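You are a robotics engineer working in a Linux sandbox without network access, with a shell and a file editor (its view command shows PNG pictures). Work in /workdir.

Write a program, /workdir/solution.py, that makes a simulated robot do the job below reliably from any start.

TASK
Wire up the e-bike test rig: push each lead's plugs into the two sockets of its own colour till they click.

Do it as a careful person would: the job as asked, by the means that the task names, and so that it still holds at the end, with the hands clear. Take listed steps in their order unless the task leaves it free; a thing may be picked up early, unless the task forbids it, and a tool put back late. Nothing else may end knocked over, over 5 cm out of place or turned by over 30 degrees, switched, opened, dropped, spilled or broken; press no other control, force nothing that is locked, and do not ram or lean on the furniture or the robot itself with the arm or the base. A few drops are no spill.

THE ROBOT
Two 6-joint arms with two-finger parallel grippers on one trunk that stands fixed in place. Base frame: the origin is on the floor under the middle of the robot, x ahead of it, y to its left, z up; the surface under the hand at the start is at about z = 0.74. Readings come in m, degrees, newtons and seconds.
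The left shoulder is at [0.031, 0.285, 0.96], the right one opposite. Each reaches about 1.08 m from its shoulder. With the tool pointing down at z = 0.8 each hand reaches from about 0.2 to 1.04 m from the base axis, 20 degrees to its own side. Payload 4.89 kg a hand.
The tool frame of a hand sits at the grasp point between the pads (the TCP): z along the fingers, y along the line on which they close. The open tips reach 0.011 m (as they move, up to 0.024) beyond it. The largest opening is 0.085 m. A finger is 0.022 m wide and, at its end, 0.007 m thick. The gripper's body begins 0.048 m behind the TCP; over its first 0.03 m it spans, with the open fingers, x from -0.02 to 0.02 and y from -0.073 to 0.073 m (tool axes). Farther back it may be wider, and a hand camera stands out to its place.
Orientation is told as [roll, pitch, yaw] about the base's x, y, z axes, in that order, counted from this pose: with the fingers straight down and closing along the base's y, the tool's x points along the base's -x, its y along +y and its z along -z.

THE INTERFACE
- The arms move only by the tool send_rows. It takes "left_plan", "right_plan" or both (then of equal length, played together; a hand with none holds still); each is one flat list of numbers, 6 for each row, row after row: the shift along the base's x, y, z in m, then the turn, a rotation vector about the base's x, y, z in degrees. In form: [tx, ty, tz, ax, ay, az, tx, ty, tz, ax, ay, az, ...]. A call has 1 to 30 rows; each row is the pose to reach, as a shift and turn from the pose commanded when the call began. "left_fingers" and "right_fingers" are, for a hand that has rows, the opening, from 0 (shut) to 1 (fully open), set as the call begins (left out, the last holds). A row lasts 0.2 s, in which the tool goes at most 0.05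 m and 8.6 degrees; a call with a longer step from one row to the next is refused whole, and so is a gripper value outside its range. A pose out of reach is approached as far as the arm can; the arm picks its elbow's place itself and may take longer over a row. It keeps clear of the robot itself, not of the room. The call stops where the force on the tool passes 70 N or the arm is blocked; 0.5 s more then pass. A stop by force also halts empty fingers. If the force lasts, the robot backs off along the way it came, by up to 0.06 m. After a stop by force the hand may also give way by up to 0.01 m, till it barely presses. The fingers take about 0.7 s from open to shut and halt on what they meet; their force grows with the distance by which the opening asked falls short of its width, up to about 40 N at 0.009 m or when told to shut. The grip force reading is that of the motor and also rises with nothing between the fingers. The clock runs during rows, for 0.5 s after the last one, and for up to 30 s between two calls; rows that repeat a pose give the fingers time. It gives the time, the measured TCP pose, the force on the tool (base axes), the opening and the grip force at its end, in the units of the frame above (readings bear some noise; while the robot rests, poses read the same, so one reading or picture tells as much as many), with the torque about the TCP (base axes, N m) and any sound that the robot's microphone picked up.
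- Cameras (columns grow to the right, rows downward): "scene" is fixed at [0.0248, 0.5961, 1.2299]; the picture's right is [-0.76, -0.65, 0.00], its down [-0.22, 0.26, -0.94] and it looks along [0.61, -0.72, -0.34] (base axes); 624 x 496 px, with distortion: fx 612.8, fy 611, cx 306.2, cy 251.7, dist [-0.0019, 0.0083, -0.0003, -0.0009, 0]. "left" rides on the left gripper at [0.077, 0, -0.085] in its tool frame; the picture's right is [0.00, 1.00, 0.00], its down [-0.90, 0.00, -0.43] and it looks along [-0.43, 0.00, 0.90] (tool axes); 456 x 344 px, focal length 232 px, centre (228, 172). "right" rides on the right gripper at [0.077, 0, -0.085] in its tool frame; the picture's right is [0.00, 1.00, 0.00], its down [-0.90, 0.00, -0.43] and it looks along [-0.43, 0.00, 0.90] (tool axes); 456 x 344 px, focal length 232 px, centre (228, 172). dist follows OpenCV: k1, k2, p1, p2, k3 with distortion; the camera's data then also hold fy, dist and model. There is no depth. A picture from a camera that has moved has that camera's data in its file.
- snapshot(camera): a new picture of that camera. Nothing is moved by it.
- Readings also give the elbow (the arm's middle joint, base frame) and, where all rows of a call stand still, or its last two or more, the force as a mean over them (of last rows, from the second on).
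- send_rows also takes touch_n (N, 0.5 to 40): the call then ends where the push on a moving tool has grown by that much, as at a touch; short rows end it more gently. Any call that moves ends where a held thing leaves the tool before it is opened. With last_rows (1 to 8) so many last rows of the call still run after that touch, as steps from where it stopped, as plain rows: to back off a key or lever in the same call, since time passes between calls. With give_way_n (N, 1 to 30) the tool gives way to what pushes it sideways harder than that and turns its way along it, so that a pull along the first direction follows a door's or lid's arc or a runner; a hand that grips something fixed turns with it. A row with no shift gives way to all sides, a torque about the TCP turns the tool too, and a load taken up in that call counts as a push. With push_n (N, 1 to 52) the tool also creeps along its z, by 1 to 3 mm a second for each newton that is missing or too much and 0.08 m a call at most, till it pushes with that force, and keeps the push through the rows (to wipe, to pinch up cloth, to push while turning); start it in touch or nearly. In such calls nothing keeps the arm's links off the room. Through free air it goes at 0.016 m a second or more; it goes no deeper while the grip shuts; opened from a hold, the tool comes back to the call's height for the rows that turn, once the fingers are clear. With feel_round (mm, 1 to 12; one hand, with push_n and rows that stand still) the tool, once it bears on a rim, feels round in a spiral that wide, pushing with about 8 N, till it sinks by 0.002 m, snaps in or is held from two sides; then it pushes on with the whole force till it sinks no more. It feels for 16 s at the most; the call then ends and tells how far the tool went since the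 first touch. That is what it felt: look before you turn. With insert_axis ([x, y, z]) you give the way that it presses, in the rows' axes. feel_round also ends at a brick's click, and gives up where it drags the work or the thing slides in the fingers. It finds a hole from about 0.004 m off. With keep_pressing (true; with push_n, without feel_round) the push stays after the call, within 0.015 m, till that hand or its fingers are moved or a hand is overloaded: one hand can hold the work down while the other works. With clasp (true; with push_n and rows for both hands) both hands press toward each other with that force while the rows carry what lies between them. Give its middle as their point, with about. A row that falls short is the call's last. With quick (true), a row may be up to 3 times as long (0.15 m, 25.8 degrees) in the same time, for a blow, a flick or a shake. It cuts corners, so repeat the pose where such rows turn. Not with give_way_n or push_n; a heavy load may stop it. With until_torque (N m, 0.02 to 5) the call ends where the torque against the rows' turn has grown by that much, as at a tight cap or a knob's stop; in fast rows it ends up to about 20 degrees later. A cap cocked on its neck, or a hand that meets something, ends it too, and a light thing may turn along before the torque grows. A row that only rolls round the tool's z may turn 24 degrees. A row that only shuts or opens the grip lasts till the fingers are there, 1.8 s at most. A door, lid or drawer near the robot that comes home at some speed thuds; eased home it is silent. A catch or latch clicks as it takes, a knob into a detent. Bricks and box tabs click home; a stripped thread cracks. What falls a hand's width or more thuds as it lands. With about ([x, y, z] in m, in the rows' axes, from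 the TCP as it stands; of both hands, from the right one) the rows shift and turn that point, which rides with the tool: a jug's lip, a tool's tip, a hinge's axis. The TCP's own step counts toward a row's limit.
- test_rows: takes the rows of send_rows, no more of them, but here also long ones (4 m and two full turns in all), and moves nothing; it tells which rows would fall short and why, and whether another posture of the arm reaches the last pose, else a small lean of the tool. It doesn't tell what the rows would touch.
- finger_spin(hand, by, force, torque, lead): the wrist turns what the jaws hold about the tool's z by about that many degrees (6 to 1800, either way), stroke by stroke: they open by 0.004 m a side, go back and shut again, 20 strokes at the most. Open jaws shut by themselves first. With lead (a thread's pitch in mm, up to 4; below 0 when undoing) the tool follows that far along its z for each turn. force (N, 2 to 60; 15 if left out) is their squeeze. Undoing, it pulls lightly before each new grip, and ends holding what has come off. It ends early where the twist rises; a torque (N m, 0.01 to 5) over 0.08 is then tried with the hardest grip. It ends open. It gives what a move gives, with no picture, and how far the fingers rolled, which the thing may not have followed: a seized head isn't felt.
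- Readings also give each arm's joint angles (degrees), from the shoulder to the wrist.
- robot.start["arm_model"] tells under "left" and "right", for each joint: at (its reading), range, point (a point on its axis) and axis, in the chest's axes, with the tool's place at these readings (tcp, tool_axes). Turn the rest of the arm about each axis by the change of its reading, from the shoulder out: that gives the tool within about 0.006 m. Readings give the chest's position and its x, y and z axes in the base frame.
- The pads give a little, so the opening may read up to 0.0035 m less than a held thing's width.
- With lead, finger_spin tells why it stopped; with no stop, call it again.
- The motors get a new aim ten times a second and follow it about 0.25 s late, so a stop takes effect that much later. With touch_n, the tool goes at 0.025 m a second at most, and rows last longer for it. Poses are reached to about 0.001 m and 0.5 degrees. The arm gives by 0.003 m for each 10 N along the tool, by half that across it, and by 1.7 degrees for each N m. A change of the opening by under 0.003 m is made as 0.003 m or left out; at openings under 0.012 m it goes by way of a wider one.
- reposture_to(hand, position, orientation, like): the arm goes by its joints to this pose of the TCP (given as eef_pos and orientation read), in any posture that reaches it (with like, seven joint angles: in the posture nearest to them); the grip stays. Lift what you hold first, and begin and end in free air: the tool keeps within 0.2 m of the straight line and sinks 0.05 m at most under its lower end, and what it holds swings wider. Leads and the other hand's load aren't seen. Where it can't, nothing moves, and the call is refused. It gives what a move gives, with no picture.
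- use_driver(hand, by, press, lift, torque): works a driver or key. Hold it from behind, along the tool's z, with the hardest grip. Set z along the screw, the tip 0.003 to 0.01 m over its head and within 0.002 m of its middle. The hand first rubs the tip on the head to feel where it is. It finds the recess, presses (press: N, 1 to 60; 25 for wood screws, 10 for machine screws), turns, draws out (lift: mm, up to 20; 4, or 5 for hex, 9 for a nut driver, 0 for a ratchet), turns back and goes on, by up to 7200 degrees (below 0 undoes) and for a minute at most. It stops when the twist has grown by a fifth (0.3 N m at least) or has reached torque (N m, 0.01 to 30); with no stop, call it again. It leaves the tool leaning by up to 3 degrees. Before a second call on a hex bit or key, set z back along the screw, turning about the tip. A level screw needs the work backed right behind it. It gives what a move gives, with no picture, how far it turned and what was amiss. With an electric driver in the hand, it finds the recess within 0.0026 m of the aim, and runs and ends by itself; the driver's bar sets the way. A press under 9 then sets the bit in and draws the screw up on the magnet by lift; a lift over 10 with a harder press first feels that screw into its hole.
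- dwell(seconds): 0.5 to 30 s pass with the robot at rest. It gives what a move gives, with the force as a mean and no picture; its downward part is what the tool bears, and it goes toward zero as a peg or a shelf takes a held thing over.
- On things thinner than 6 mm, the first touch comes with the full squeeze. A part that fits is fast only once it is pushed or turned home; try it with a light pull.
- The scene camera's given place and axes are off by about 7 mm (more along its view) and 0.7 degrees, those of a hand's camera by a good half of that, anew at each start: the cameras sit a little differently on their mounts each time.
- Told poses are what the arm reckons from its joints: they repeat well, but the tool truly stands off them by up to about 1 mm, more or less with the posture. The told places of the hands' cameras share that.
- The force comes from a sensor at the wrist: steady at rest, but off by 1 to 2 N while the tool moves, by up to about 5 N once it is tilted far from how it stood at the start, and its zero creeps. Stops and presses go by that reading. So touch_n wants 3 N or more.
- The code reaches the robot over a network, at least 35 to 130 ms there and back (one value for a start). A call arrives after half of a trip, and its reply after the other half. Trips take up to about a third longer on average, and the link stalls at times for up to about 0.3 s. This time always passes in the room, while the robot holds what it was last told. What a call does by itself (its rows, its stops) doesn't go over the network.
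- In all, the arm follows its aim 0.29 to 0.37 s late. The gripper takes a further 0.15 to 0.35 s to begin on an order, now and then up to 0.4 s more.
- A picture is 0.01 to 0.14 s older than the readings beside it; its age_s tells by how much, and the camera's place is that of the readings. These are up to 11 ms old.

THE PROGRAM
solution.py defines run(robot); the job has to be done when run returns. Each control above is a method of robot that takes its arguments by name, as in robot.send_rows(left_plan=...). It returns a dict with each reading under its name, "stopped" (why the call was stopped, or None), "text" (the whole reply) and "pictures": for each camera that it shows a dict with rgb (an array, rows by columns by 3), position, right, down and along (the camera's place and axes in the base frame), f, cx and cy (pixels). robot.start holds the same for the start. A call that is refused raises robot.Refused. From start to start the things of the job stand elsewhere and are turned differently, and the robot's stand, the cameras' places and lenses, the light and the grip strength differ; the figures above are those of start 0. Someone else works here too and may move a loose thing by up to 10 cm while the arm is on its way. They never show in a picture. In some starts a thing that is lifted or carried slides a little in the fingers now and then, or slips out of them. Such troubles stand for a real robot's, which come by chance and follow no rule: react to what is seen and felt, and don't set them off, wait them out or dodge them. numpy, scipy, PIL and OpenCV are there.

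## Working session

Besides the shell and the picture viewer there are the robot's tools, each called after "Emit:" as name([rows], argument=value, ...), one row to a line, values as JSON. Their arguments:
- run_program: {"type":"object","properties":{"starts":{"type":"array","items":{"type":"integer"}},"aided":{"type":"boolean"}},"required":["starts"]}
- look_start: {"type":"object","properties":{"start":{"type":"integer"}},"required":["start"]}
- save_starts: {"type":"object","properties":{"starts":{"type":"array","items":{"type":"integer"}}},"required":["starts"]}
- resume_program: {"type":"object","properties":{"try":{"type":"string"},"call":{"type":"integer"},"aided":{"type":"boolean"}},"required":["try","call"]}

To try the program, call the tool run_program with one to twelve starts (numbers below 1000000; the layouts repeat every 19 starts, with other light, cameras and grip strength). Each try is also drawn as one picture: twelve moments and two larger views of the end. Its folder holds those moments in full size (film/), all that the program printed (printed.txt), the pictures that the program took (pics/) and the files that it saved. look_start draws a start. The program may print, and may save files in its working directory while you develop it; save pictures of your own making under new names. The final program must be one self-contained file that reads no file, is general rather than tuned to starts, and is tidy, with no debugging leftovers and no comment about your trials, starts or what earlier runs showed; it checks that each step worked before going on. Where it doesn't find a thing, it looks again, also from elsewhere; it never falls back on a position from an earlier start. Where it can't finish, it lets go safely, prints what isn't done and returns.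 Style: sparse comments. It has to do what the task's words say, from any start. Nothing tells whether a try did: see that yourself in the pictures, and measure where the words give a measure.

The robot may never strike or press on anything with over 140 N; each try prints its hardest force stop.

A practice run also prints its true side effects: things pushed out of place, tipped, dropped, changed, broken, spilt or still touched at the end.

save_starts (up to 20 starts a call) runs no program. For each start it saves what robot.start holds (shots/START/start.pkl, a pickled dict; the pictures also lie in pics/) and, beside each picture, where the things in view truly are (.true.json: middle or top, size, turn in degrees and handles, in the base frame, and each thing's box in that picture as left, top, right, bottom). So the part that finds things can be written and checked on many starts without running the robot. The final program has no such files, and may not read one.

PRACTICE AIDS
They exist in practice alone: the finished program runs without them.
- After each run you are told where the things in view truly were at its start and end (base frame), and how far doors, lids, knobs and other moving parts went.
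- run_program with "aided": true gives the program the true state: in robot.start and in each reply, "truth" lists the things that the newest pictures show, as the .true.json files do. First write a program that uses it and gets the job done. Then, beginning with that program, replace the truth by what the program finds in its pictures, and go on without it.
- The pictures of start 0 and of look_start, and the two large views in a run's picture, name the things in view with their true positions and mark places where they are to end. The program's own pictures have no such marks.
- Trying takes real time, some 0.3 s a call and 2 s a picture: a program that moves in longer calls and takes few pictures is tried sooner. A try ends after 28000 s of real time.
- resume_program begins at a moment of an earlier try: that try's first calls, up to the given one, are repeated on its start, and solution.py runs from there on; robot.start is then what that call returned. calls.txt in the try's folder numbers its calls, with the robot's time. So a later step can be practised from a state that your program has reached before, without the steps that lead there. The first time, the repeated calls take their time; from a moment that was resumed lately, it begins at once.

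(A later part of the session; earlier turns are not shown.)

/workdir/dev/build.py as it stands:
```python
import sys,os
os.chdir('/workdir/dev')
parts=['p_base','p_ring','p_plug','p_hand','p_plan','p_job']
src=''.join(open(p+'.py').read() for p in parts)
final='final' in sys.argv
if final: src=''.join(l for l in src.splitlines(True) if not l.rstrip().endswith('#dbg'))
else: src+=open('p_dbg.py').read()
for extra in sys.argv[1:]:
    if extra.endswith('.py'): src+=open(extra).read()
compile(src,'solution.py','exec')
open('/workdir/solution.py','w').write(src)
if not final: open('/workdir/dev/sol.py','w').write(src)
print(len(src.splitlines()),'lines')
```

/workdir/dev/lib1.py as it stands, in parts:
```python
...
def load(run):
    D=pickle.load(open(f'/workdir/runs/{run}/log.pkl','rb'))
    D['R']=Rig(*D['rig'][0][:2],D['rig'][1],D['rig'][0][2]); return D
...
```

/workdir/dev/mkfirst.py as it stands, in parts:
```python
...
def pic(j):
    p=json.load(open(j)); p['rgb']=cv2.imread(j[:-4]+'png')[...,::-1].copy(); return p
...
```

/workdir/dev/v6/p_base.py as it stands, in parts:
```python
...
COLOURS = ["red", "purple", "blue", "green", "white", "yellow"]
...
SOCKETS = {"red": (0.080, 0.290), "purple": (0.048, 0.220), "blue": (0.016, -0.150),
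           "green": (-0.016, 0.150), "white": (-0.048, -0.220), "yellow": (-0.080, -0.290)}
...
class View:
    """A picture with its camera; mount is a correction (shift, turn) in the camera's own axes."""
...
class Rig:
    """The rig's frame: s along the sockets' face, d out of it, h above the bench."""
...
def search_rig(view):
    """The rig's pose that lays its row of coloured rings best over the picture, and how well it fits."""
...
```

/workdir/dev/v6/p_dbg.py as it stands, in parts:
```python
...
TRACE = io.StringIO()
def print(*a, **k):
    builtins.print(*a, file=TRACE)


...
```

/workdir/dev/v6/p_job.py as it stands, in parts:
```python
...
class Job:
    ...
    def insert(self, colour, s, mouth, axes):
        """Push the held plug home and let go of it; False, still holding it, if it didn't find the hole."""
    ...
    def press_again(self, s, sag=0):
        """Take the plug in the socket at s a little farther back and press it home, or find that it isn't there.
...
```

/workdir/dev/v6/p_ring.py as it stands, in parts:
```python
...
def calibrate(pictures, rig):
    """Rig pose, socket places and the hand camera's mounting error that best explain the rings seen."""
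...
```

View /workdir/view/end0.png

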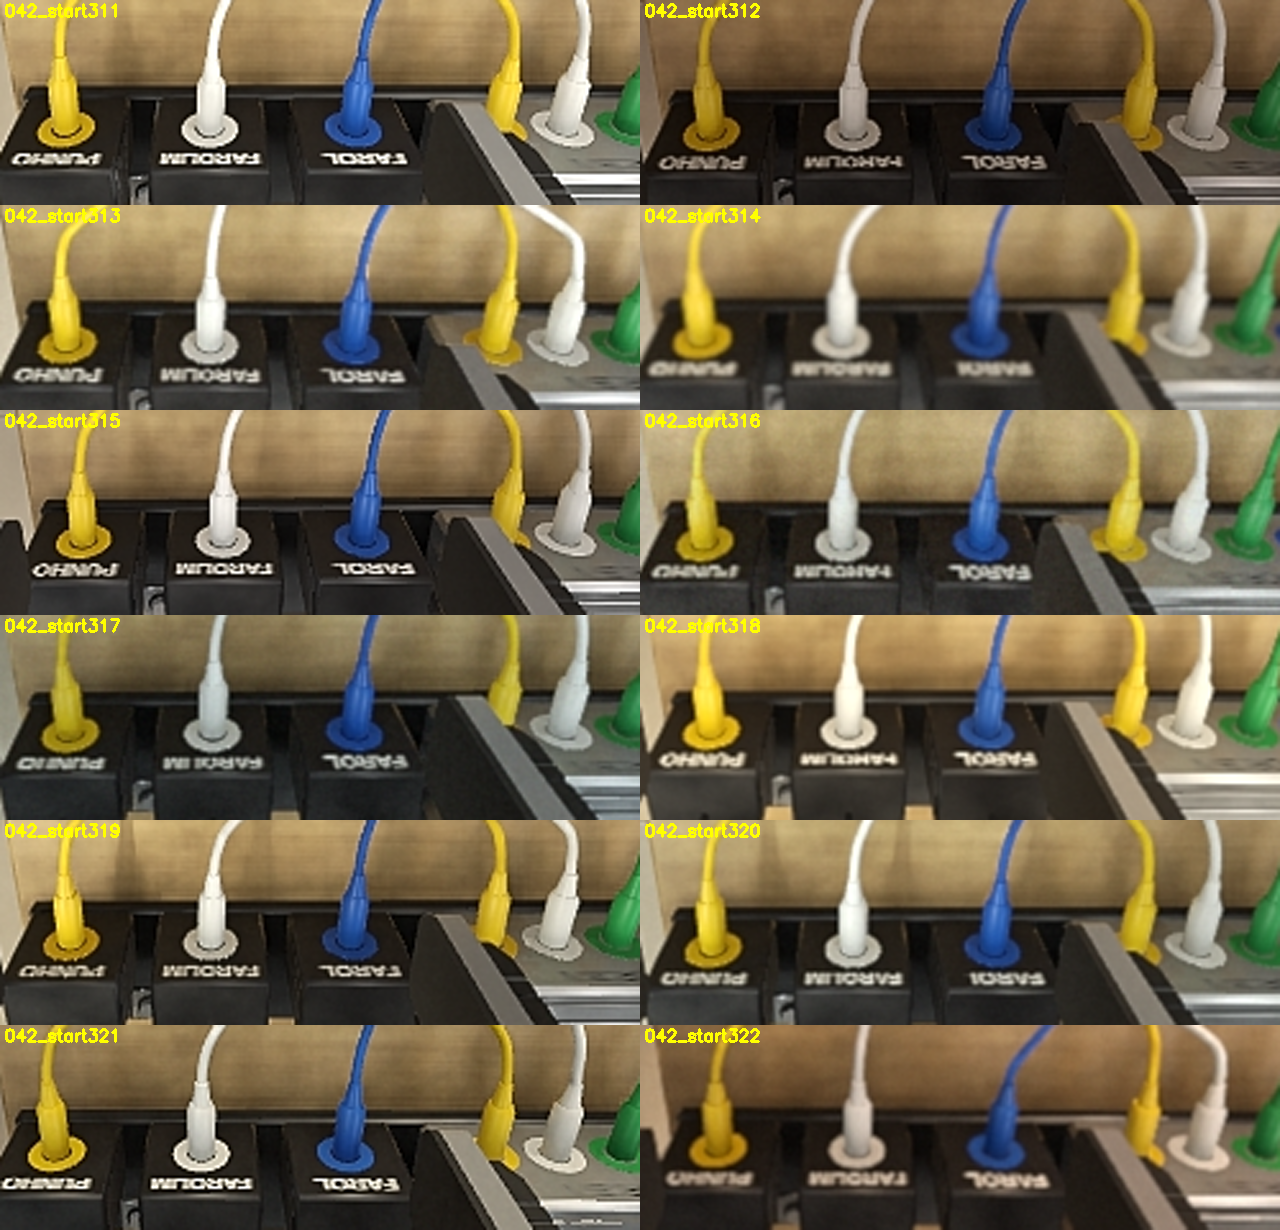

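Emit:
run_program(starts=[323,324,325,326,327,328,329,334,342,343,345,348])

```text
start 323: the program ran to its end; ended at 963 s after 457 calls; force stops 0; side effects: none; picture: runs/043_start323/film.png
truly, at the start (base frame, m): red lead middle [0.914, 0.092, 0.743]; red plug middle [0.918, -0.005, 0.746], turned 169.0 degrees; red plug middle [0.876, 0.003, 0.746], turned 169.0 degrees; purple lead middle [0.818, 0.021, 0.743]; purple plug middle [0.854, -0.069, 0.746], turned -171.0 degrees; purple plug middle [0.812, -0.076, 0.746], turned -171.0 degrees; green lead middle [0.592, 0.032, 0.743]; green plug middle [0.611, -0.063, 0.746], turned 179.0 degrees; green plug middle [0.569, -0.062, 0.746], turned 179.0 degrees; blue lead middle [0.713, 0.044, 0.743]; blue plug middle [0.731, -0.052, 0.746], turned 178.0 degrees; blue plug middle [0.689, -0.05, 0.746], turned 178.0 degrees; white lead middle [0.475, 0.051, 0.743]; white plug middle [0.477, -0.046, 0.746], turned 169.0 degrees; white plug middle [0.436, -0.038, 0.746], turned 169.0 degrees; yellow lead middle [0.37, 0.06, 0.743]
truly, at the end (base frame, m): red lead middle [0.816, -0.013, 0.77]; red plug middle [0.92, -0.088, 0.78], turned -179.0 degrees; red plug middle [0.71, -0.088, 0.78], turned 179.0 degrees; purple lead middle [0.764, -0.005, 0.766]; purple plug middle [0.85, -0.088, 0.78], turned -179.0 degrees; purple plug middle [0.678, -0.088, 0.78], turned 180.0 degrees; green lead middle [0.697, -0.004, 0.77]; green plug middle [0.78, -0.088, 0.78], turned -180.0 degrees; green plug middle [0.614, -0.088, 0.78], turned 180.0 degrees; blue lead middle [0.571, -0.007, 0.761]; blue plug middle [0.646, -0.088, 0.78], turned 179.0 degrees; blue plug middle [0.48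, -0.088, 0.78], turned 180.0 degrees; white lead middle [0.491, -0.005, 0.77]; white plug middle [0.581, -0.088, 0.78], turned -177.0 degrees; white plug middle [0.41, -0.089, 0.78], turned 180.0 degrees; yellow lead middle [0.463, -0.024, 0.779]
All twelve plugs have clicked home.

start 324: the program ran to its end; ended at 629 s after 325 calls; force stops 0; side effects: none; picture: runs/043_start324/film.png
truly, at the start (base frame, m): red lead middle [0.8, 0.1, 0.743]; red plug middle [0.854, 0.019, 0.746], turned -159.0 degrees; red plug middle [0.815, 0.004, 0.746], turned -159.0 degrees; purple lead middle [0.689, 0.187, 0.743]; purple plug middle [0.7, 0.09, 0.751], turned 177.0 degrees; purple plug middle [0.67, 0.094, 0.747], turned -180.0 degrees; green lead middle [0.54, 0.09, 0.743]; green plug middle [0.533, -0.007, 0.746], turned 164.0 degrees; green plug middle [0.493, 0.005, 0.746], turned 164.0 degrees; blue lead middle [0.682, 0.095, 0.743]; blue plug middle [0.664, 0.0, 0.746], turned 155.0 degrees; blue plug middle [0.624, 0.016, 0.746], turned 156.0 degrees; white lead middle [0.448, 0.156, 0.743]; white plug middle [0.438, 0.059, 0.746], turned 161.0 degrees; white plug middle [0.398, 0.072, 0.746], turned 161.0 degrees; yellow lead middle [0.291, 0.174, 0.743]
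truly, at the end (base frame, m): red lead middle [0.766, 0.036, 0.767]; red plug middle [0.87, -0.039, 0.78], turned -179.0 degrees; red plug middle [0.66, -0.039, 0.78], turned 179.0 degrees; purple lead middle [0.714, 0.045, 0.767]; purple plug middle [0.8, -0.039, 0.78], turned -179.0 degrees; purple plug middle [0.628, -0.039, 0.78], turned -180.0 degrees; green lead middle [0.643, 0.045, 0.77]; green plug middle [0.73, -0.039, 0.78], turned -179.0 degrees; green plug middle [0.564, -0.039, 0.78], turned 179.0 degrees; blue lead middle [0.515, 0.046, 0.767]; blue plug middle [0.596, -0.039, 0.78], turned -179.0 degrees; blue plug middle [0.43, -0.039, 0.78], turned 179.0 degrees; white lead middle [0.446, 0.044, 0.766]; white plug middle [0.532, -0.039, 0.78], turned -180.0 degrees; white plug middle [0.36, -0.039, 0.78], turned 180.0 degrees; yellow lead middle [0.395, 0.037, 0.773]
All twelve plugs have clicked home.

start 325: the program ran to its end; ended at 625 s after 331 calls; force stops 0; side effects: none; picture: runs/043_start325/film.png
truly, at the start (base frame, m): red lead middle [0.865, 0.087, 0.743]; red plug middle [0.846, -0.009, 0.746], turned 156.0 degrees; red plug middle [0.808, 0.008, 0.746], turned 156.0 degrees; purple lead middle [0.706, 0.066, 0.743]; purple plug middle [0.732, -0.028, 0.746], turned -177.0 degrees; purple plug middle [0.69, -0.029, 0.746], turned -177.0 degrees; green lead middle [0.528, 0.101, 0.743]; green plug middle [0.542, 0.005, 0.746], turned 176.0 degrees; green plug middle [0.5, 0.008, 0.746], turned 176.0 degrees; blue lead middle [0.63, 0.09, 0.743]; blue plug middle [0.623, -0.007, 0.746], turned 163.0 degrees; blue plug middle [0.582, 0.005, 0.746], turned 163.0 degrees; white lead middle [0.39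, 0.076, 0.743]; white plug middle [0.422, -0.013, 0.746], turned -168.0 degrees; white plug middle [0.381, -0.022, 0.746], turned -168.0 degrees; yellow lead middle [0.304, 0.18, 0.743]
truly, at the end (base frame, m): red lead middle [0.759, 0.036, 0.771]; red plug middle [0.87, -0.039, 0.78], turned -179.0 degrees; red plug middle [0.66, -0.039, 0.78], turned -180.0 degrees; purple lead middle [0.721, 0.041, 0.764]; purple plug middle [0.8, -0.039, 0.78], turned -179.0 degrees; purple plug middle [0.629, -0.038, 0.78], turned 177.0 degrees; green lead middle [0.646, 0.046, 0.771]; green plug middle [0.73, -0.039, 0.78], turned -180.0 degrees; green plug middle [0.564, -0.039, 0.78], turned -179.0 degrees; blue lead middle [0.513, 0.046, 0.765]; blue plug middle [0.596, -0.039, 0.78], turned -179.0 degrees; blue plug middle [0.43, -0.039, 0.78], turned 179.0 degrees; white lead middle [0.448, 0.044, 0.763]; white plug middle [0.532, -0.039, 0.779], turned -180.0 degrees; white plug middle [0.36, -0.038, 0.779], turned 179.0 degrees; yellow lead middle [0.395, 0.037, 0.771]
All twelve plugs have clicked home.

start 326: the program ran to its end; ended at 673 s after 338 calls; force stops 0; side effects: none; picture: runs/043_start326/film.png
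truly, at the start (base frame, m): red lead middle [0.764, 0.398, 0.743]; red plug middle [0.846, 0.346, 0.746], turned -135.0 degrees; red plug middle [0.816, 0.316, 0.746], turned -135.0 degrees; purple lead middle [0.681, 0.349, 0.743]; purple plug middle [0.73, 0.265, 0.746], turned -162.0 degrees; purple plug middle [0.69, 0.253, 0.746], turned -162.0 degrees; green lead middle [0.574, 0.103, 0.743]; green plug middle [0.664, 0.067, 0.746], turned -124.0 degrees; green plug middle [0.64, 0.032, 0.746], turned -124.0 degrees; blue lead middle [0.64, 0.199, 0.743]; blue plug middle [0.723, 0.149, 0.746], turned -134.0 degrees; blue plug middle [0.694, 0.119, 0.746], turned -134.0 degrees; white lead middle [0.448, 0.008, 0.743]; white plug middle [0.54, -0.022, 0.746], turned -121.0 degrees; white plug middle [0.519, -0.059, 0.746], turned -121.0 degrees; yellow lead middle [0.389, -0.076, 0.743]
truly, at the end (base frame, m): red lead middle [0.763, 0.25, 0.771]; red plug middle [0.89, 0.27, 0.78], turned -135.0 degrees; red plug middle [0.742, 0.121, 0.78], turned -136.0 degrees; purple lead middle [0.72, 0.218, 0.767]; purple plug middle [0.84, 0.22, 0.78], turned -134.0 degrees; purple plug middle [0.719, 0.099, 0.78], turned -135.0 degrees; green lead middle [0.674, 0.171, 0.763]; green plug middle [0.791, 0.17, 0.78], turned -134.0 degrees; green plug middle [0.674, 0.053, 0.78], turned -136.0 degrees; blue lead middle [0.578, 0.078, 0.768]; blue plug middle [0.696, 0.076, 0.779], turned -136.0 degrees; blue plug middle [0.579, -0.041, 0.78], turned -135.0 degrees; white lead middle [0.529, 0.019, 0.764]; white plug middle [0.651, 0.031, 0.78], turned -135.0 degrees; white plug middle [0.529, -0.091, 0.78], turned -135.0 degrees; yellow lead middle [0.506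, -0.009, 0.768]
All twelve plugs have clicked home.

start 327: the program ran to its end; ended at 694 s after 345 calls; force stops 0; side effects: none; picture: runs/043_start327/film.png
truly, at the start (base frame, m): red lead middle [0.827, 0.069, 0.743]; red plug middle [0.889, -0.006, 0.746], turned -153.0 degrees; red plug middle [0.852, -0.025, 0.746], turned -153.0 degrees; purple lead middle [0.704, 0.175, 0.743]; purple plug middle [0.741, 0.082, 0.746], turned -172.0 degrees; purple plug middle [0.683, 0.079, 0.747], turned -179.0 degrees; green lead middle [0.465, 0.1, 0.743]; green plug middle [0.521, 0.021, 0.746], turned -157.0 degrees; green plug middle [0.482, 0.004, 0.746], turned -157.0 degrees; blue lead middle [0.688, 0.071, 0.743]; blue plug middle [0.659, -0.022, 0.746], turned 150.0 degrees; blue plug middle [0.623, -0.001, 0.746], turned 150.0 degrees; white lead middle [0.387, 0.14, 0.743]; white plug middle [0.43, 0.053, 0.746], turned -166.0 degrees; white plug middle [0.39, 0.043, 0.746], turned -166.0 degrees; yellow lead middle [0.295, 0.139, 0.743]
truly, at the end (base frame, m): red lead middle [0.765, 0.037, 0.768]; red plug middle [0.87, -0.039, 0.78], turned -179.0 degrees; red plug middle [0.66, -0.039, 0.78], turned 179.0 degrees; purple lead middle [0.713, 0.044, 0.763]; purple plug middle [0.8, -0.039, 0.78], turned -179.0 degrees; purple plug middle [0.628, -0.039, 0.78], turned 179.0 degrees; green lead middle [0.647, 0.046, 0.769]; green plug middle [0.73, -0.039, 0.78], turned -180.0 degrees; green plug middle [0.564, -0.039, 0.78], turned -180.0 degrees; blue lead middle [0.51, 0.045, 0.764]; blue plug middle [0.596, -0.039, 0.78], turned -179.0 degrees; blue plug middle [0.43, -0.039, 0.78], turned 179.0 degrees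; white lead middle [0.438, 0.04, 0.766]; white plug middle [0.532, -0.039, 0.78], turned -179.0 degrees; white plug middle [0.36, -0.039, 0.78], turned 180.0 degrees; yellow lead middle [0.401, 0.037, 0.773]
All twelve plugs have clicked home.

start 328: the program ran to its end; ended at 675 s after 336 calls; force stops 0; side effects: none; picture: runs/043_start328/film.png
truly, at the start (base frame, m): red lead middle [0.85, 0.176, 0.743]; red plug middle [0.873, 0.082, 0.746], turned -179.0 degrees; red plug middle [0.831, 0.081, 0.746], turned -179.0 degrees; purple lead middle [0.801, 0.072, 0.743]; purple plug middle [0.816, -0.026, 0.746], turned 169.0 degrees; purple plug middle [0.774, -0.018, 0.746], turned 169.0 degrees; green lead middle [0.501, 0.118, 0.743]; green plug middle [0.518, 0.023, 0.746], turned 178.0 degrees; green plug middle [0.476, 0.024, 0.746], turned 178.0 degrees; blue lead middle [0.677, 0.076, 0.743]; blue plug middle [0.644, -0.015, 0.746], turned 147.0 degrees; blue plug middle [0.609, 0.007, 0.746], turned 147.0 degrees; white lead middle [0.43, 0.086, 0.743]; white plug middle [0.444, -0.01, 0.746], turned 176.0 degrees; white plug middle [0.402, -0.007, 0.746], turned 176.0 degrees; yellow lead middle [0.276, 0.081, 0.743]
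truly, at the end (base frame, m): red lead middle [0.766, 0.037, 0.771]; red plug middle [0.87, -0.039, 0.78], turned -180.0 degrees; red plug middle [0.66, -0.039, 0.78], turned 179.0 degrees; purple lead middle [0.711, 0.045, 0.767]; purple plug middle [0.8, -0.039, 0.78], turned -180.0 degrees; purple plug middle [0.628, -0.039, 0.78], turned 179.0 degrees; green lead middle [0.649, 0.043, 0.762]; green plug middle [0.73, -0.039, 0.78], turned -180.0 degrees; green plug middle [0.564, -0.039, 0.78], turned -180.0 degrees; blue lead middle [0.514, 0.046, 0.767]; blue plug middle [0.596, -0.039, 0.78], turned 180.0 degrees; blue plug middle [0.43, -0.039, 0.78], turned 180.0 degrees; white lead middle [0.437, 0.039, 0.764]; white plug middle [0.532, -0.039, 0.78], turned -180.0 degrees; white plug middle [0.36, -0.039, 0.78], turned 180.0 degrees; yellow lead middle [0.401, 0.036, 0.768]
All twelve plugs have clicked home.

start 329: the program ran to its end; ended at 630 s after 333 calls; force stops 0; side effects: none; picture: runs/043_start329/film.png
truly, at the start (base frame, m): red lead middle [0.806, 0.309, 0.743]; red plug middle [0.864, 0.231, 0.746], turned -156.0 degrees; red plug middle [0.825, 0.214, 0.746], turned -156.0 degrees; purple lead middle [0.704, 0.201, 0.743]; purple plug middle [0.797, 0.171, 0.746], turned -121.0 degrees; purple plug middle [0.775, 0.135, 0.746], turned -121.0 degrees; green lead middle [0.555, 0.076, 0.743]; green plug middle [0.638, 0.026, 0.746], turned -133.0 degrees; green plug middle [0.61, -0.005, 0.746], turned -133.0 degrees; blue lead middle [0.627, 0.175, 0.743]; blue plug middle [0.711, 0.126, 0.746], turned -132.0 degrees; blue plug middle [0.683, 0.095, 0.746], turned -132.0 degrees; white lead middle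 [0.428, -0.023, 0.746]; white plug middle [0.527, -0.021, 0.747], turned -102.0 degrees; white plug middle [0.513, -0.072, 0.747], turned -106.0 degrees; yellow lead middle [0.464, -0.066, 0.743]
truly, at the end (base frame, m): red lead middle [0.758, 0.173, 0.769]; red plug middle [0.889, 0.198, 0.78], turned -133.0 degrees; red plug middle [0.742, 0.05, 0.78], turned -135.0 degrees; purple lead middle [0.73, 0.15, 0.763]; purple plug middle [0.841, 0.149, 0.78], turned -135.0 degrees; purple plug middle [0.719, 0.028, 0.78], turned -135.0 degrees; green lead middle [0.673, 0.101, 0.77]; green plug middle [0.791, 0.1, 0.78], turned -135.0 degrees; green plug middle [0.674, -0.017, 0.78], turned -135.0 degrees; blue lead middle [0.577, 0.007, 0.768]; blue plug middle [0.696, 0.005, 0.78], turned -134.0 degrees; blue plug middle [0.579, -0.112, 0.78], turned -136.0 degrees; white lead middle [0.531, -0.043, 0.765]; white plug middle [0.651, -0.04, 0.78], turned -134.0 degrees; white plug middle [0.529, -0.162, 0.78], turned -135.0 degrees; yellow lead middle [0.501, -0.083, 0.769]
All twelve plugs have clicked home.

start 334: the program ran to its end; ended at 1235 s after 606 calls; force stops 0; side effects: none; picture: runs/043_start334/film.png
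truly, at the start (base frame, m): red lead middle [0.876, 0.094, 0.743]; red plug middle [0.875, -0.003, 0.746], turned 167.0 degrees; red plug middle [0.834, 0.006, 0.746], turned 167.0 degrees; purple lead middle [0.743, 0.133, 0.743]; purple plug middle [0.746, 0.036, 0.746], turned 169.0 degrees; purple plug middle [0.705, 0.044, 0.746], turned 169.0 degrees; green lead middle [0.509, 0.127, 0.744]; green plug middle [0.56, 0.046, 0.746], turned -162.0 degrees; green plug middle [0.521, 0.028, 0.747], turned -164.0 degrees; blue lead middle [0.643, 0.087, 0.743]; blue plug middle [0.657, -0.009, 0.746], turned 176.0 degrees; blue plug middle [0.615, -0.006, 0.746], turned 176.0 degrees; white lead middle [0.471, 0.12, 0.745]; white plug middle [0.441, 0.026, 0.746], turned 152.0 degrees; white plug middle [0.401, 0.053, 0.746], turned 147.0 degrees; yellow lead middle [0.282, 0.168, 0.743]
truly, at the end (base frame, m): red lead middle [0.766, 0.037, 0.769]; red plug middle [0.87, -0.038, 0.779], turned -180.0 degrees; red plug middle [0.66, -0.038, 0.78], turned 180.0 degrees; purple lead middle [0.712, 0.044, 0.765]; purple plug middle [0.8, -0.038, 0.78], turned -180.0 degrees; purple plug middle [0.628, -0.038, 0.78], turned 180.0 degrees; green lead middle [0.646, 0.046, 0.772]; green plug middle [0.564, -0.038, 0.78], turned 0.0 degrees; green plug middle [0.73, -0.038, 0.78], turned 0.0 degrees; blue lead middle [0.519, 0.047, 0.77]; blue plug middle [0.596, -0.038, 0.781], turned -177.0 degrees; blue plug middle [0.43, -0.039, 0.78], turned 180.0 degrees; white lead middle [0.446, 0.044, 0.764]; white plug middle [0.532, -0.038, 0.78], turned -180.0 degrees; white plug middle [0.36, -0.039, 0.78], turned 180.0 degrees; yellow lead middle [0.392, 0.034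, 0.769]
All twelve plugs have clicked home.

start 342: the program ran to its end; ended at 1378 s after 684 calls; force stops 0; side effects: none; picture: runs/043_start342/film.png
truly, at the start (base frame, m): red lead middle [0.914, 0.092, 0.743]; red plug middle [0.918, -0.005, 0.746], turned 169.0 degrees; red plug middle [0.876, 0.003, 0.746], turned 169.0 degrees; purple lead middle [0.818, 0.021, 0.743]; purple plug middle [0.854, -0.069, 0.746], turned -171.0 degrees; purple plug middle [0.812, -0.076, 0.746], turned -171.0 degrees; green lead middle [0.592, 0.032, 0.743]; green plug middle [0.611, -0.063, 0.746], turned 179.0 degrees; green plug middle [0.569, -0.062, 0.746], turned 179.0 degrees; blue lead middle [0.713, 0.044, 0.743]; blue plug middle [0.731, -0.052, 0.746], turned 178.0 degrees; blue plug middle [0.689, -0.05, 0.746], turned 178.0 degrees; white lead middle [0.475, 0.051, 0.743]; white plug middle [0.477, -0.046, 0.746], turned 169.0 degrees; white plug middle [0.436, -0.038, 0.746], turned 169.0 degrees; yellow lead middle [0.37, 0.06, 0.743]
truly, at the end (base frame, m): red lead middle [0.815, -0.025, 0.779]; red plug middle [0.92, -0.088, 0.78], turned 179.0 degrees; red plug middle [0.71, -0.088, 0.78], turned -180.0 degrees; purple lead middle [0.774, -0.031, 0.769]; purple plug middle [0.849, -0.087, 0.779], turned 4.0 degrees; purple plug middle [0.678, -0.088, 0.78], turned 180.0 degrees; green lead middle [0.696, -0.006, 0.764]; green plug middle [0.78, -0.088, 0.78], turned -180.0 degrees; green plug middle [0.614, -0.088, 0.78], turned 179.0 degrees; blue lead middle [0.564, -0.004, 0.766]; blue plug middle [0.646, -0.088, 0.78], turned -180.0 degrees; blue plug middle [0.48, -0.088, 0.78], turned 180.0 degrees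; white lead middle [0.486, -0.012, 0.764]; white plug middle [0.582, -0.088, 0.78], turned -179.0 degrees; white plug middle [0.41, -0.089, 0.78], turned 180.0 degrees; yellow lead middle [0.449, -0.014, 0.768]
All twelve plugs have clicked home.

start 343: the program ran to its end; ended at 1558 s after 687 calls; force stops 0; side effects: none; picture: runs/043_start343/film.png
truly, at the start (base frame, m): red lead middle [0.8, 0.1, 0.743]; red plug middle [0.854, 0.019, 0.746], turned -159.0 degrees; red plug middle [0.815, 0.004, 0.746], turned -159.0 degrees; purple lead middle [0.689, 0.187, 0.743]; purple plug middle [0.7, 0.09, 0.751], turned 177.0 degrees; purple plug middle [0.67, 0.094, 0.747], turned -180.0 degrees; green lead middle [0.54, 0.09, 0.743]; green plug middle [0.533, -0.007, 0.746], turned 164.0 degrees; green plug middle [0.493, 0.005, 0.746], turned 164.0 degrees; blue lead middle [0.682, 0.095, 0.743]; blue plug middle [0.664, 0.0, 0.746], turned 155.0 degrees; blue plug middle [0.624, 0.016, 0.746], turned 156.0 degrees; white lead middle [0.448, 0.156, 0.743]; white plug middle [0.438, 0.059, 0.746], turned 161.0 degrees; white plug middle [0.398, 0.072, 0.746], turned 161.0 degrees; yellow lead middle [0.291, 0.174, 0.743]
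truly, at the end (base frame, m): red lead middle [0.766, 0.034, 0.763]; red plug middle [0.87, -0.039, 0.78], turned 180.0 degrees; red plug middle [0.66, -0.039, 0.78], turned 180.0 degrees; purple lead middle [0.71, 0.034, 0.78]; purple plug middle [0.8, -0.039, 0.78], turned 1.0 degrees; purple plug middle [0.628, -0.038, 0.781], turned -3.0 degrees; green lead middle [0.648, 0.046, 0.769]; green plug middle [0.73, -0.039, 0.78], turned -179.0 degrees; green plug middle [0.564, -0.039, 0.78], turned 180.0 degrees; blue lead middle [0.511, 0.045, 0.763]; blue plug middle [0.596, -0.039, 0.78], turned 180.0 degrees; blue plug middle [0.43, -0.039, 0.78], turned 180.0 degrees; white lead middle [0.447, 0.043, 0.763]; white plug middle [0.532, -0.039, 0.78], turned 180.0 degrees; white plug middle [0.36, -0.039, 0.78], turned 180.0 degrees; yellow lead middle [0.395, 0.037, 0.771]
All twelve plugs have clicked home.

start 345: the program ran to its end; ended at 712 s after 354 calls; force stops 0; side effects: none; picture: runs/043_start345/film.png
truly, at the start (base frame, m): red lead middle [0.764, 0.398, 0.743]; red plug middle [0.846, 0.346, 0.746], turned -135.0 degrees; red plug middle [0.816, 0.316, 0.746], turned -135.0 degrees; purple lead middle [0.681, 0.349, 0.743]; purple plug middle [0.73, 0.265, 0.746], turned -162.0 degrees; purple plug middle [0.69, 0.253, 0.746], turned -162.0 degrees; green lead middle [0.574, 0.103, 0.743]; green plug middle [0.664, 0.067, 0.746], turned -124.0 degrees; green plug middle [0.64, 0.032, 0.746], turned -124.0 degrees; blue lead middle [0.64, 0.199, 0.743]; blue plug middle [0.723, 0.149, 0.746], turned -134.0 degrees; blue plug middle [0.694, 0.119, 0.746], turned -134.0 degrees; white lead middle [0.448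, 0.008, 0.743]; white plug middle [0.54, -0.022, 0.746], turned -121.0 degrees; white plug middle [0.519, -0.059, 0.746], turned -121.0 degrees; yellow lead middle [0.389, -0.076, 0.743]
truly, at the end (base frame, m): red lead middle [0.762, 0.25, 0.771]; red plug middle [0.89, 0.269, 0.78], turned -134.0 degrees; red plug middle [0.742, 0.121, 0.78], turned -136.0 degrees; purple lead middle [0.72, 0.219, 0.767]; purple plug middle [0.84, 0.22, 0.78], turned -135.0 degrees; purple plug middle [0.719, 0.099, 0.78], turned -136.0 degrees; green lead middle [0.674, 0.171, 0.764]; green plug middle [0.791, 0.17, 0.78], turned -134.0 degrees; green plug middle [0.674, 0.053, 0.78], turned -136.0 degrees; blue lead middle [0.577, 0.077, 0.769]; blue plug middle [0.696, 0.076, 0.78], turned -135.0 degrees; blue plug middle [0.579, -0.041, 0.78], turned -135.0 degrees; white lead middle [0.529, 0.019, 0.765]; white plug middle [0.651, 0.03, 0.78], turned -134.0 degrees; white plug middle [0.529, -0.091, 0.78], turned -135.0 degrees; yellow lead middle [0.505, -0.009, 0.769]
All twelve plugs have clicked home.

start 348: the program ran to its end; ended at 1106 s after 540 calls; force stops 0; side effects: none; picture: runs/043_start348/film.png
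truly, at the start (base frame, m): red lead middle [0.806, 0.309, 0.743]; red plug middle [0.864, 0.231, 0.746], turned -156.0 degrees; red plug middle [0.825, 0.214, 0.746], turned -156.0 degrees; purple lead middle [0.704, 0.201, 0.743]; purple plug middle [0.797, 0.171, 0.746], turned -121.0 degrees; purple plug middle [0.775, 0.135, 0.746], turned -121.0 degrees; green lead middle [0.555, 0.076, 0.743]; green plug middle [0.638, 0.026, 0.746], turned -133.0 degrees; green plug middle [0.61, -0.005, 0.746], turned -133.0 degrees; blue lead middle [0.627, 0.175, 0.743]; blue plug middle [0.711, 0.126, 0.746], turned -132.0 degrees; blue plug middle [0.683, 0.095, 0.746], turned -132.0 degrees; white lead middle [0.428, -0.023, 0.746]; white plug middle [0.527, -0.021, 0.747], turned -102.0 degrees; white plug middle [0.513, -0.072, 0.747], turned -106.0 degrees; yellow lead middle [0.464, -0.066, 0.743]
truly, at the end (base frame, m): red lead middle [0.759, 0.159, 0.78]; red plug middle [0.89, 0.199, 0.779], turned -136.0 degrees; red plug middle [0.742, 0.05, 0.78], turned -135.0 degrees; purple lead middle [0.727, 0.143, 0.773]; purple plug middle [0.719, 0.028, 0.78], turned -136.0 degrees; purple plug middle [0.84, 0.149, 0.78], turned -135.0 degrees; green lead middle [0.672, 0.096, 0.76]; green plug middle [0.791, 0.1, 0.779], turned -136.0 degrees; green plug middle [0.674, -0.017, 0.78], turned -135.0 degrees; blue lead middle [0.578, 0.007, 0.768]; blue plug middle [0.696, 0.005, 0.78], turned -135.0 degrees; blue plug middle [0.579, -0.112, 0.78], turned -135.0 degrees; white lead middle [0.532, -0.042, 0.765]; white plug middle [0.651, -0.04, 0.78], turned -135.0 degrees; white plug middle [0.529, -0.162, 0.78], turned -135.0 degrees; yellow lead middle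 [0.501, -0.084, 0.769]
All twelve plugs have clicked home.
```

```bash
cd /workdir/dev; md5sum ../solution.py; cat endview.py; ls ../runs/043_start342 ../runs/043_start342/film; ls ../runs/043_start342/pics | tail -12; python endview.py '043_start*'
```

```text
20026dbedb3d61be790c137f92cadb21  ../solution.py
"""Last hand-camera view of the yellow end of each try, enlarged."""
import sys,glob,json,os,cv2,numpy as np
runs=sorted(glob.glob('/workdir/runs/'+sys.argv[1]),key=lambda p:int(p.split('start')[1]))
tiles=[]
for r in runs:
    js=sorted(glob.glob(r+'/pics/*_left.json'),key=lambda p:int(os.path.basename(p).split('_')[0]))[-4:]
    cams=[json.load(open(j)) for j in js]
    # of the last survey, the straight-down view that is nearest to the robot
    k=min(range(4),key=lambda k:cams[k]['position'][0]+cams[k]['position'][1]*0.3+ 2*(cams[k]['along'][2]+0.9))
    im=cv2.imread(js[k][:-4]+'png')[172:252,145:395]
    im=cv2.resize(im,None,fx=2.56,fy=2.56,interpolation=cv2.INTER_CUBIC)
    cv2.putText(im,os.path.basename(r),(4,16),0,0.55,(0,255,255),2)
    tiles.append(im)
if len(tiles)%2: tiles.append(0*tiles[0])
cv2.imwrite('/workdir/view/end0.png',np.vstack([np.hstack(tiles[i:i+2]) for i in range(0,len(tiles),2)]))
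../runs/043_start342:
calls.txt
film
film.png
pics
printed.txt
solution.py

../runs/043_start342/film:
00_0s.png
01_37s.png
02_94s.png
03_144s.png
04_214s.png
05_307s.png
06_482s.png
07_678s.png
08_835s.png
09_979s.png
10_1216s.png
11_1378s.png
628_left.json
628_left.png
630_left.json
630_left.png
736_left.json
736_left.png
738_left.json
738_left.png
740_left.json
740_left.png
742_left.json
742_left.png
```

View /workdir/view/end0.png

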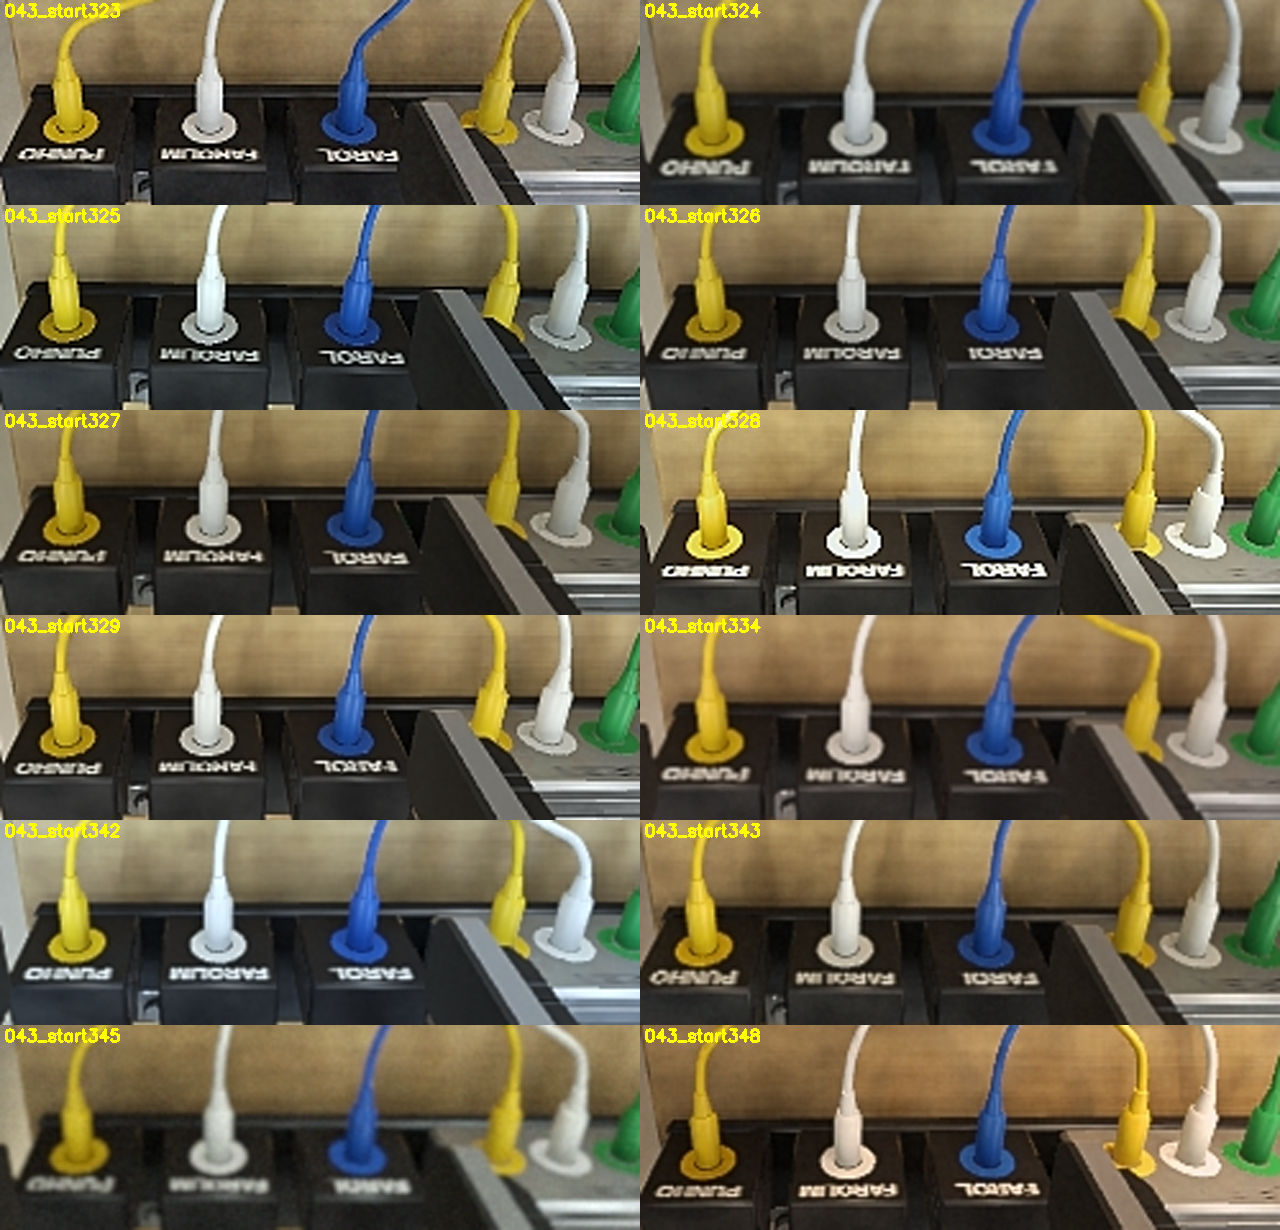

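```bash
cd /workdir/dev; python - <<'EOF'
import glob,os,cv2,numpy as np
rows=[]
for s in (334,342,343):
    r=f'/workdir/runs/043_start{s}'
    ps=sorted(glob.glob(r+'/pics/*_left.png'),key=lambda p:int(os.path.basename(p).split('_')[0]))[-4:]
    ims=[cv2.imread(p) for p in ps]
    import json
    cams=[json.load(open(p[:-3]+'json')) for p in ps]
    order=np.argsort([c['position'][0] for c in cams])[2:]
    row=[cv2.resize(ims[k][40:260],None,fx=2,fy=2,interpolation=cv2.INTER_CUBIC) for k in order]
    im=np.hstack(row); cv2.putText(im,str(s),(4,24),0,0.9,(0,255,255),2); rows.append(im)
cv2.imwrite('/workdir/view/odd.png',np.vstack(rows))
EOF
```

```text
(no output)
```

View /workdir/view/odd.png

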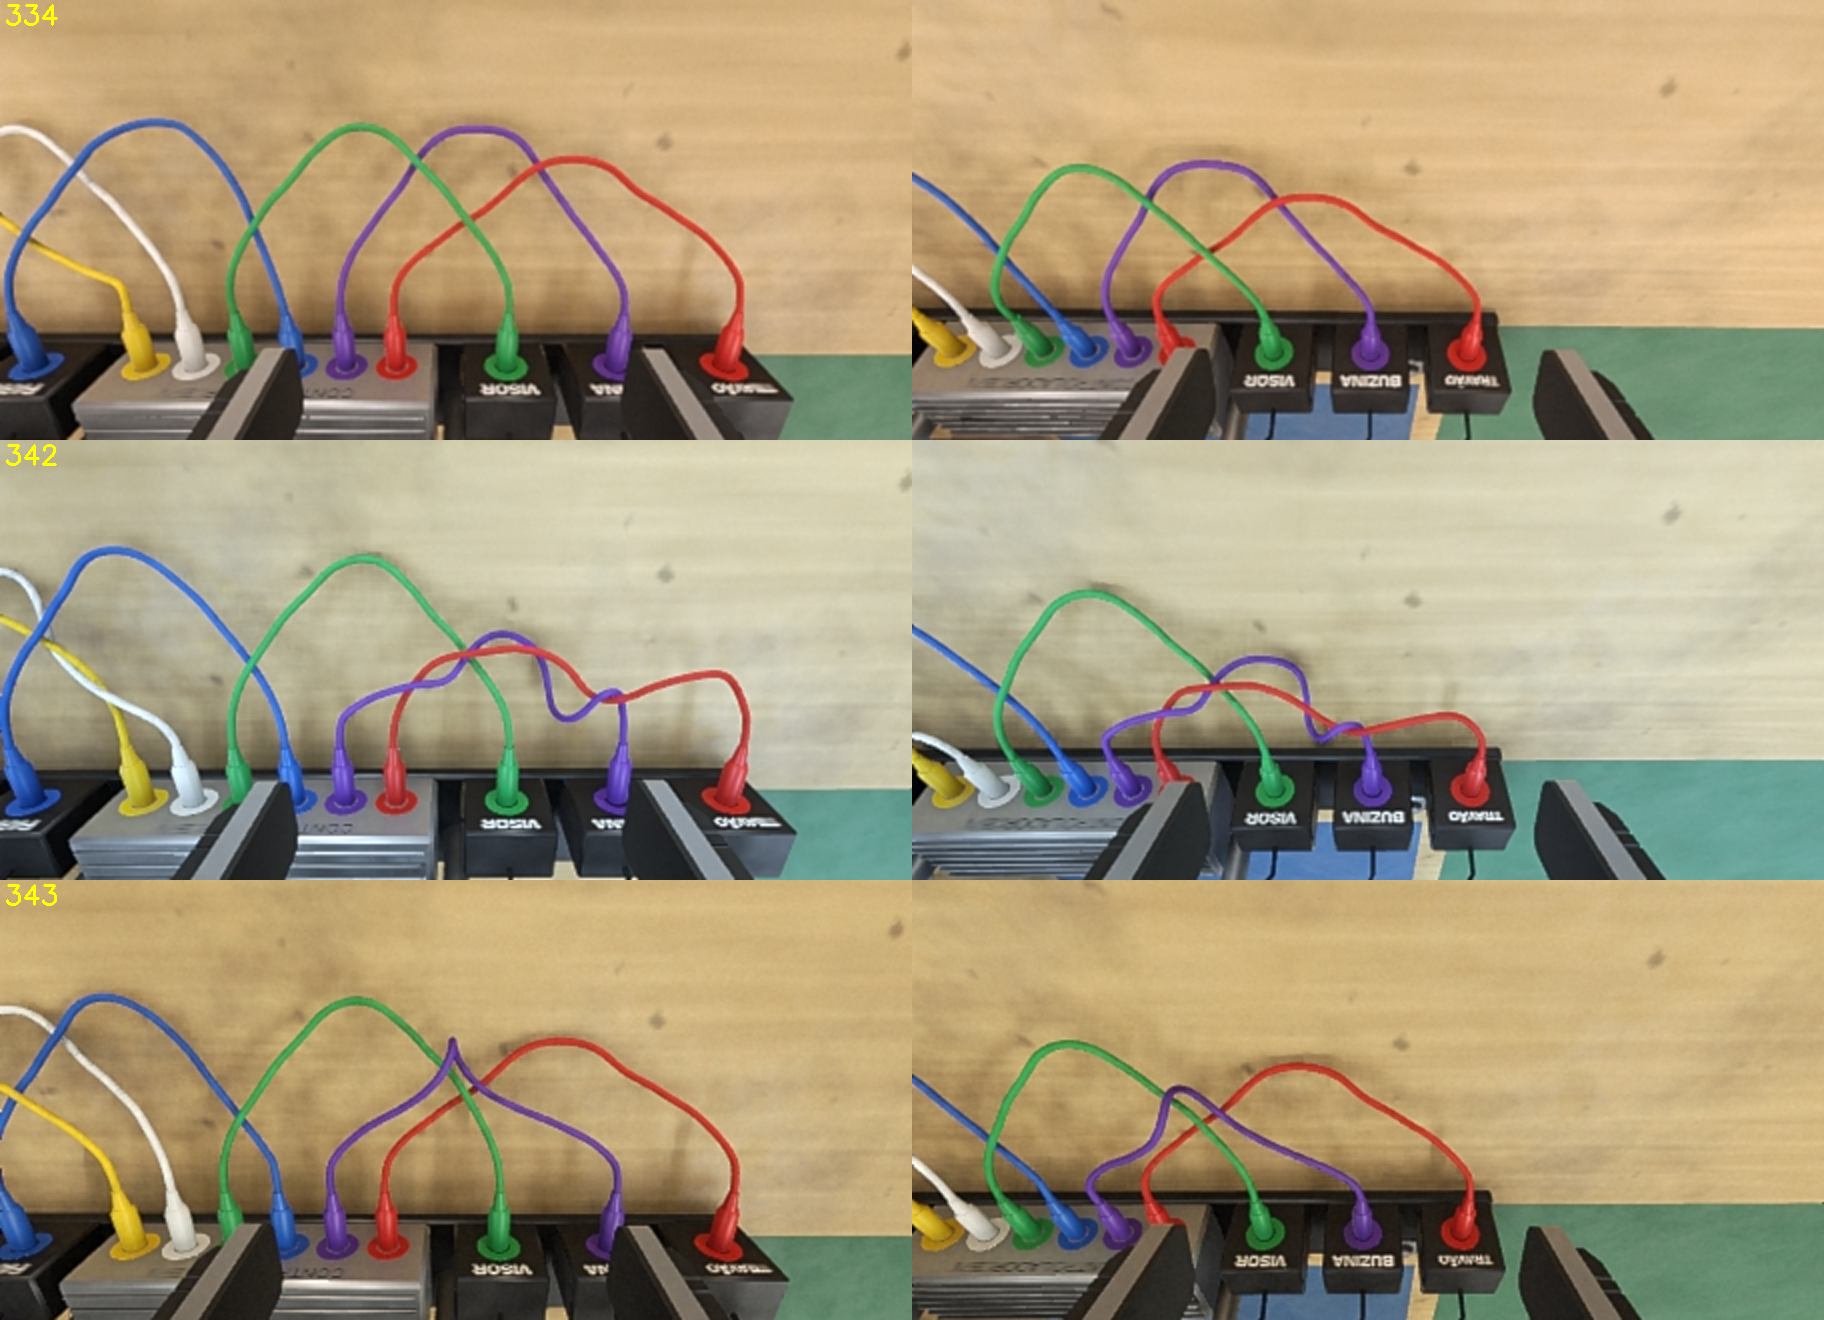

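```bash
cd /workdir/dev; tail -3 ../runs/043_start342/calls.txt; python - <<'EOF'
import sys; sys.path.insert(0,'/workdir/dev')
from lib1 import *
import json,os
from mkfirst import pic
r='/workdir/runs/043_start342'
js=sorted(glob.glob(r+'/pics/*_left.json'),key=lambda p:int(os.path.basename(p).split('_')[0]))
P=[pic(j) for j in js if not os.path.basename(j).startswith('000')][:6]
rig,mount,places=calibrate(P,search_rig(View(P[0]))[1])
open('/workdir/dev/x4.py','w').write(f'''

def _run(robot):
    job = Job(robot)
    job.rig = Rig({rig.origin[0]}, {rig.origin[1]}, {rig.yaw}, {rig.bench})
    job.places = dict(zip([s for colour in COLOURS for s in SOCKETS[colour]], {[float(p) for p in places]}))
    for s in (0.220, 0.150):
        job.filled[s], job.clicked[s] = "x", False
        job.press_again(s)
    builtins.print(TRACE.getvalue())
''')
print(rig.origin,np.degrees(rig.yaw))
EOF
python build.py x4.py
```

```text
682 1376.4 s snapshot
683 1378.3 s send_rows
684 1378.3 s snapshot
[ 0.629 -0.104  0.74 ] 0.16622128174295003
1579 lines
```

```bash
cd /workdir/dev; cat > rounds.py <<'EOF'
"""Per try of the final build: how many close looks and held-plug pictures it took."""
import glob,json,os,numpy as np,sys,pickle
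out={}
for r in sorted(glob.glob('/workdir/runs/04[23]_start*'),key=lambda p:int(p.split('start')[1])):
    js=sorted(glob.glob(r+'/pics/*_left.json'),key=lambda p:int(os.path.basename(p).split('_')[0]))
    js=[j for j in js if not os.path.basename(j).startswith('000')][6:]
    seq=''; 
    for j in js:
        c=json.load(open(j)); z=c['position'][2]-0.74
        seq+='.' if z>0.205 else 'H' if z<0.135 else 'c'
    out[r]=(js,seq)
    print(os.path.basename(r),'held',seq.count('H'),'close',seq.count('c'),seq.replace('....',' '))
pickle.dump(out,open('/tmp/rounds.pkl','wb'))
EOF
python rounds.py
```

```text
042_start311 held 12 close 15  c cH cH cH cH cH cH cH c cH cH cH c cH cH 
042_start312 held 12 close 13  cH cH cH cH cH cH cH cH cH cH c cH cH 
042_start313 held 13 close 15  cH cH cH cH cH cH cH c c cH cH cH cH cH cH  
042_start314 held 12 close 13  cH cH cH cH cH cH cH cH cH cH c cH cH 
042_start315 held 12 close 14  cH cH cH cH cH cH cH cH cH cH c c cH cH 
042_start316 held 12 close 15  cH cH cH cH cH cH c cH cH c cH c cH cH cH 
042_start317 held 12 close 13  cH cH cH cH cH cH cH cH cH cH c cH cH 
042_start318 held 12 close 14  cH cH cH cH cH cH cH cH cH c cH c cH cH 
042_start319 held 12 close 14  cH cH cH cH cH cH cH cH cH cH c cH c cH 
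042_start320 held 12 close 13  cH cH cH cH cH cH cH cH cH cH c cH cH 
042_start321 held 12 close 13  cH cH cH cH cH cH cH c cH cH cH cH cH 
042_start322 held 12 close 15  cH cH cH cH cH cH cH cH c c cH cH c cH cH 
043_start323 held 12 close 15  cH cH cH cH cH cH cH cH c c cH c cH cH cH  
043_start324 held 12 close 12  cH cH cH cH cH cH cH cH cH cH cH cH 
043_start325 held 12 close 13  cH cH cH cH cH cH cH cH cH cH c cH cH 
043_start326 held 12 close 13  cH cH cH cH cH cH cH cH cH cH c cH cH 
043_start327 held 12 close 13  cH cH cH cH cH cH cH cH c cH cH cH cH 
043_start328 held 12 close 13  cH cH cH cH cH cH cH cH cH cH c cH cH 
043_start329 held 12 close 13  cH cH cH cH cH cH cH cH cH cH c cH cH 
043_start334 held 12 close 23  cH cH cH cH cH cH cH cH cH cH c c c cH c c c c c c c c cH  
043_start342 held 13 close 26  cH cH cH cH cH cH cH cH c cH cH cH c c c c c c cH c c c c c c cH  
043_start343 held 12 close 29  cH cH cH cH c cH cH cH cH c c c c c c c c cH c cH c c c cH c c c c cH  
043_start345 held 13 close 14  cH cH cH cH cH cH cH cH cH cH c cH cH cH 
043_start348 held 12 close 18  cH cH cH cH cH cH cH cH c cH cH c c c c cH c cH  
```

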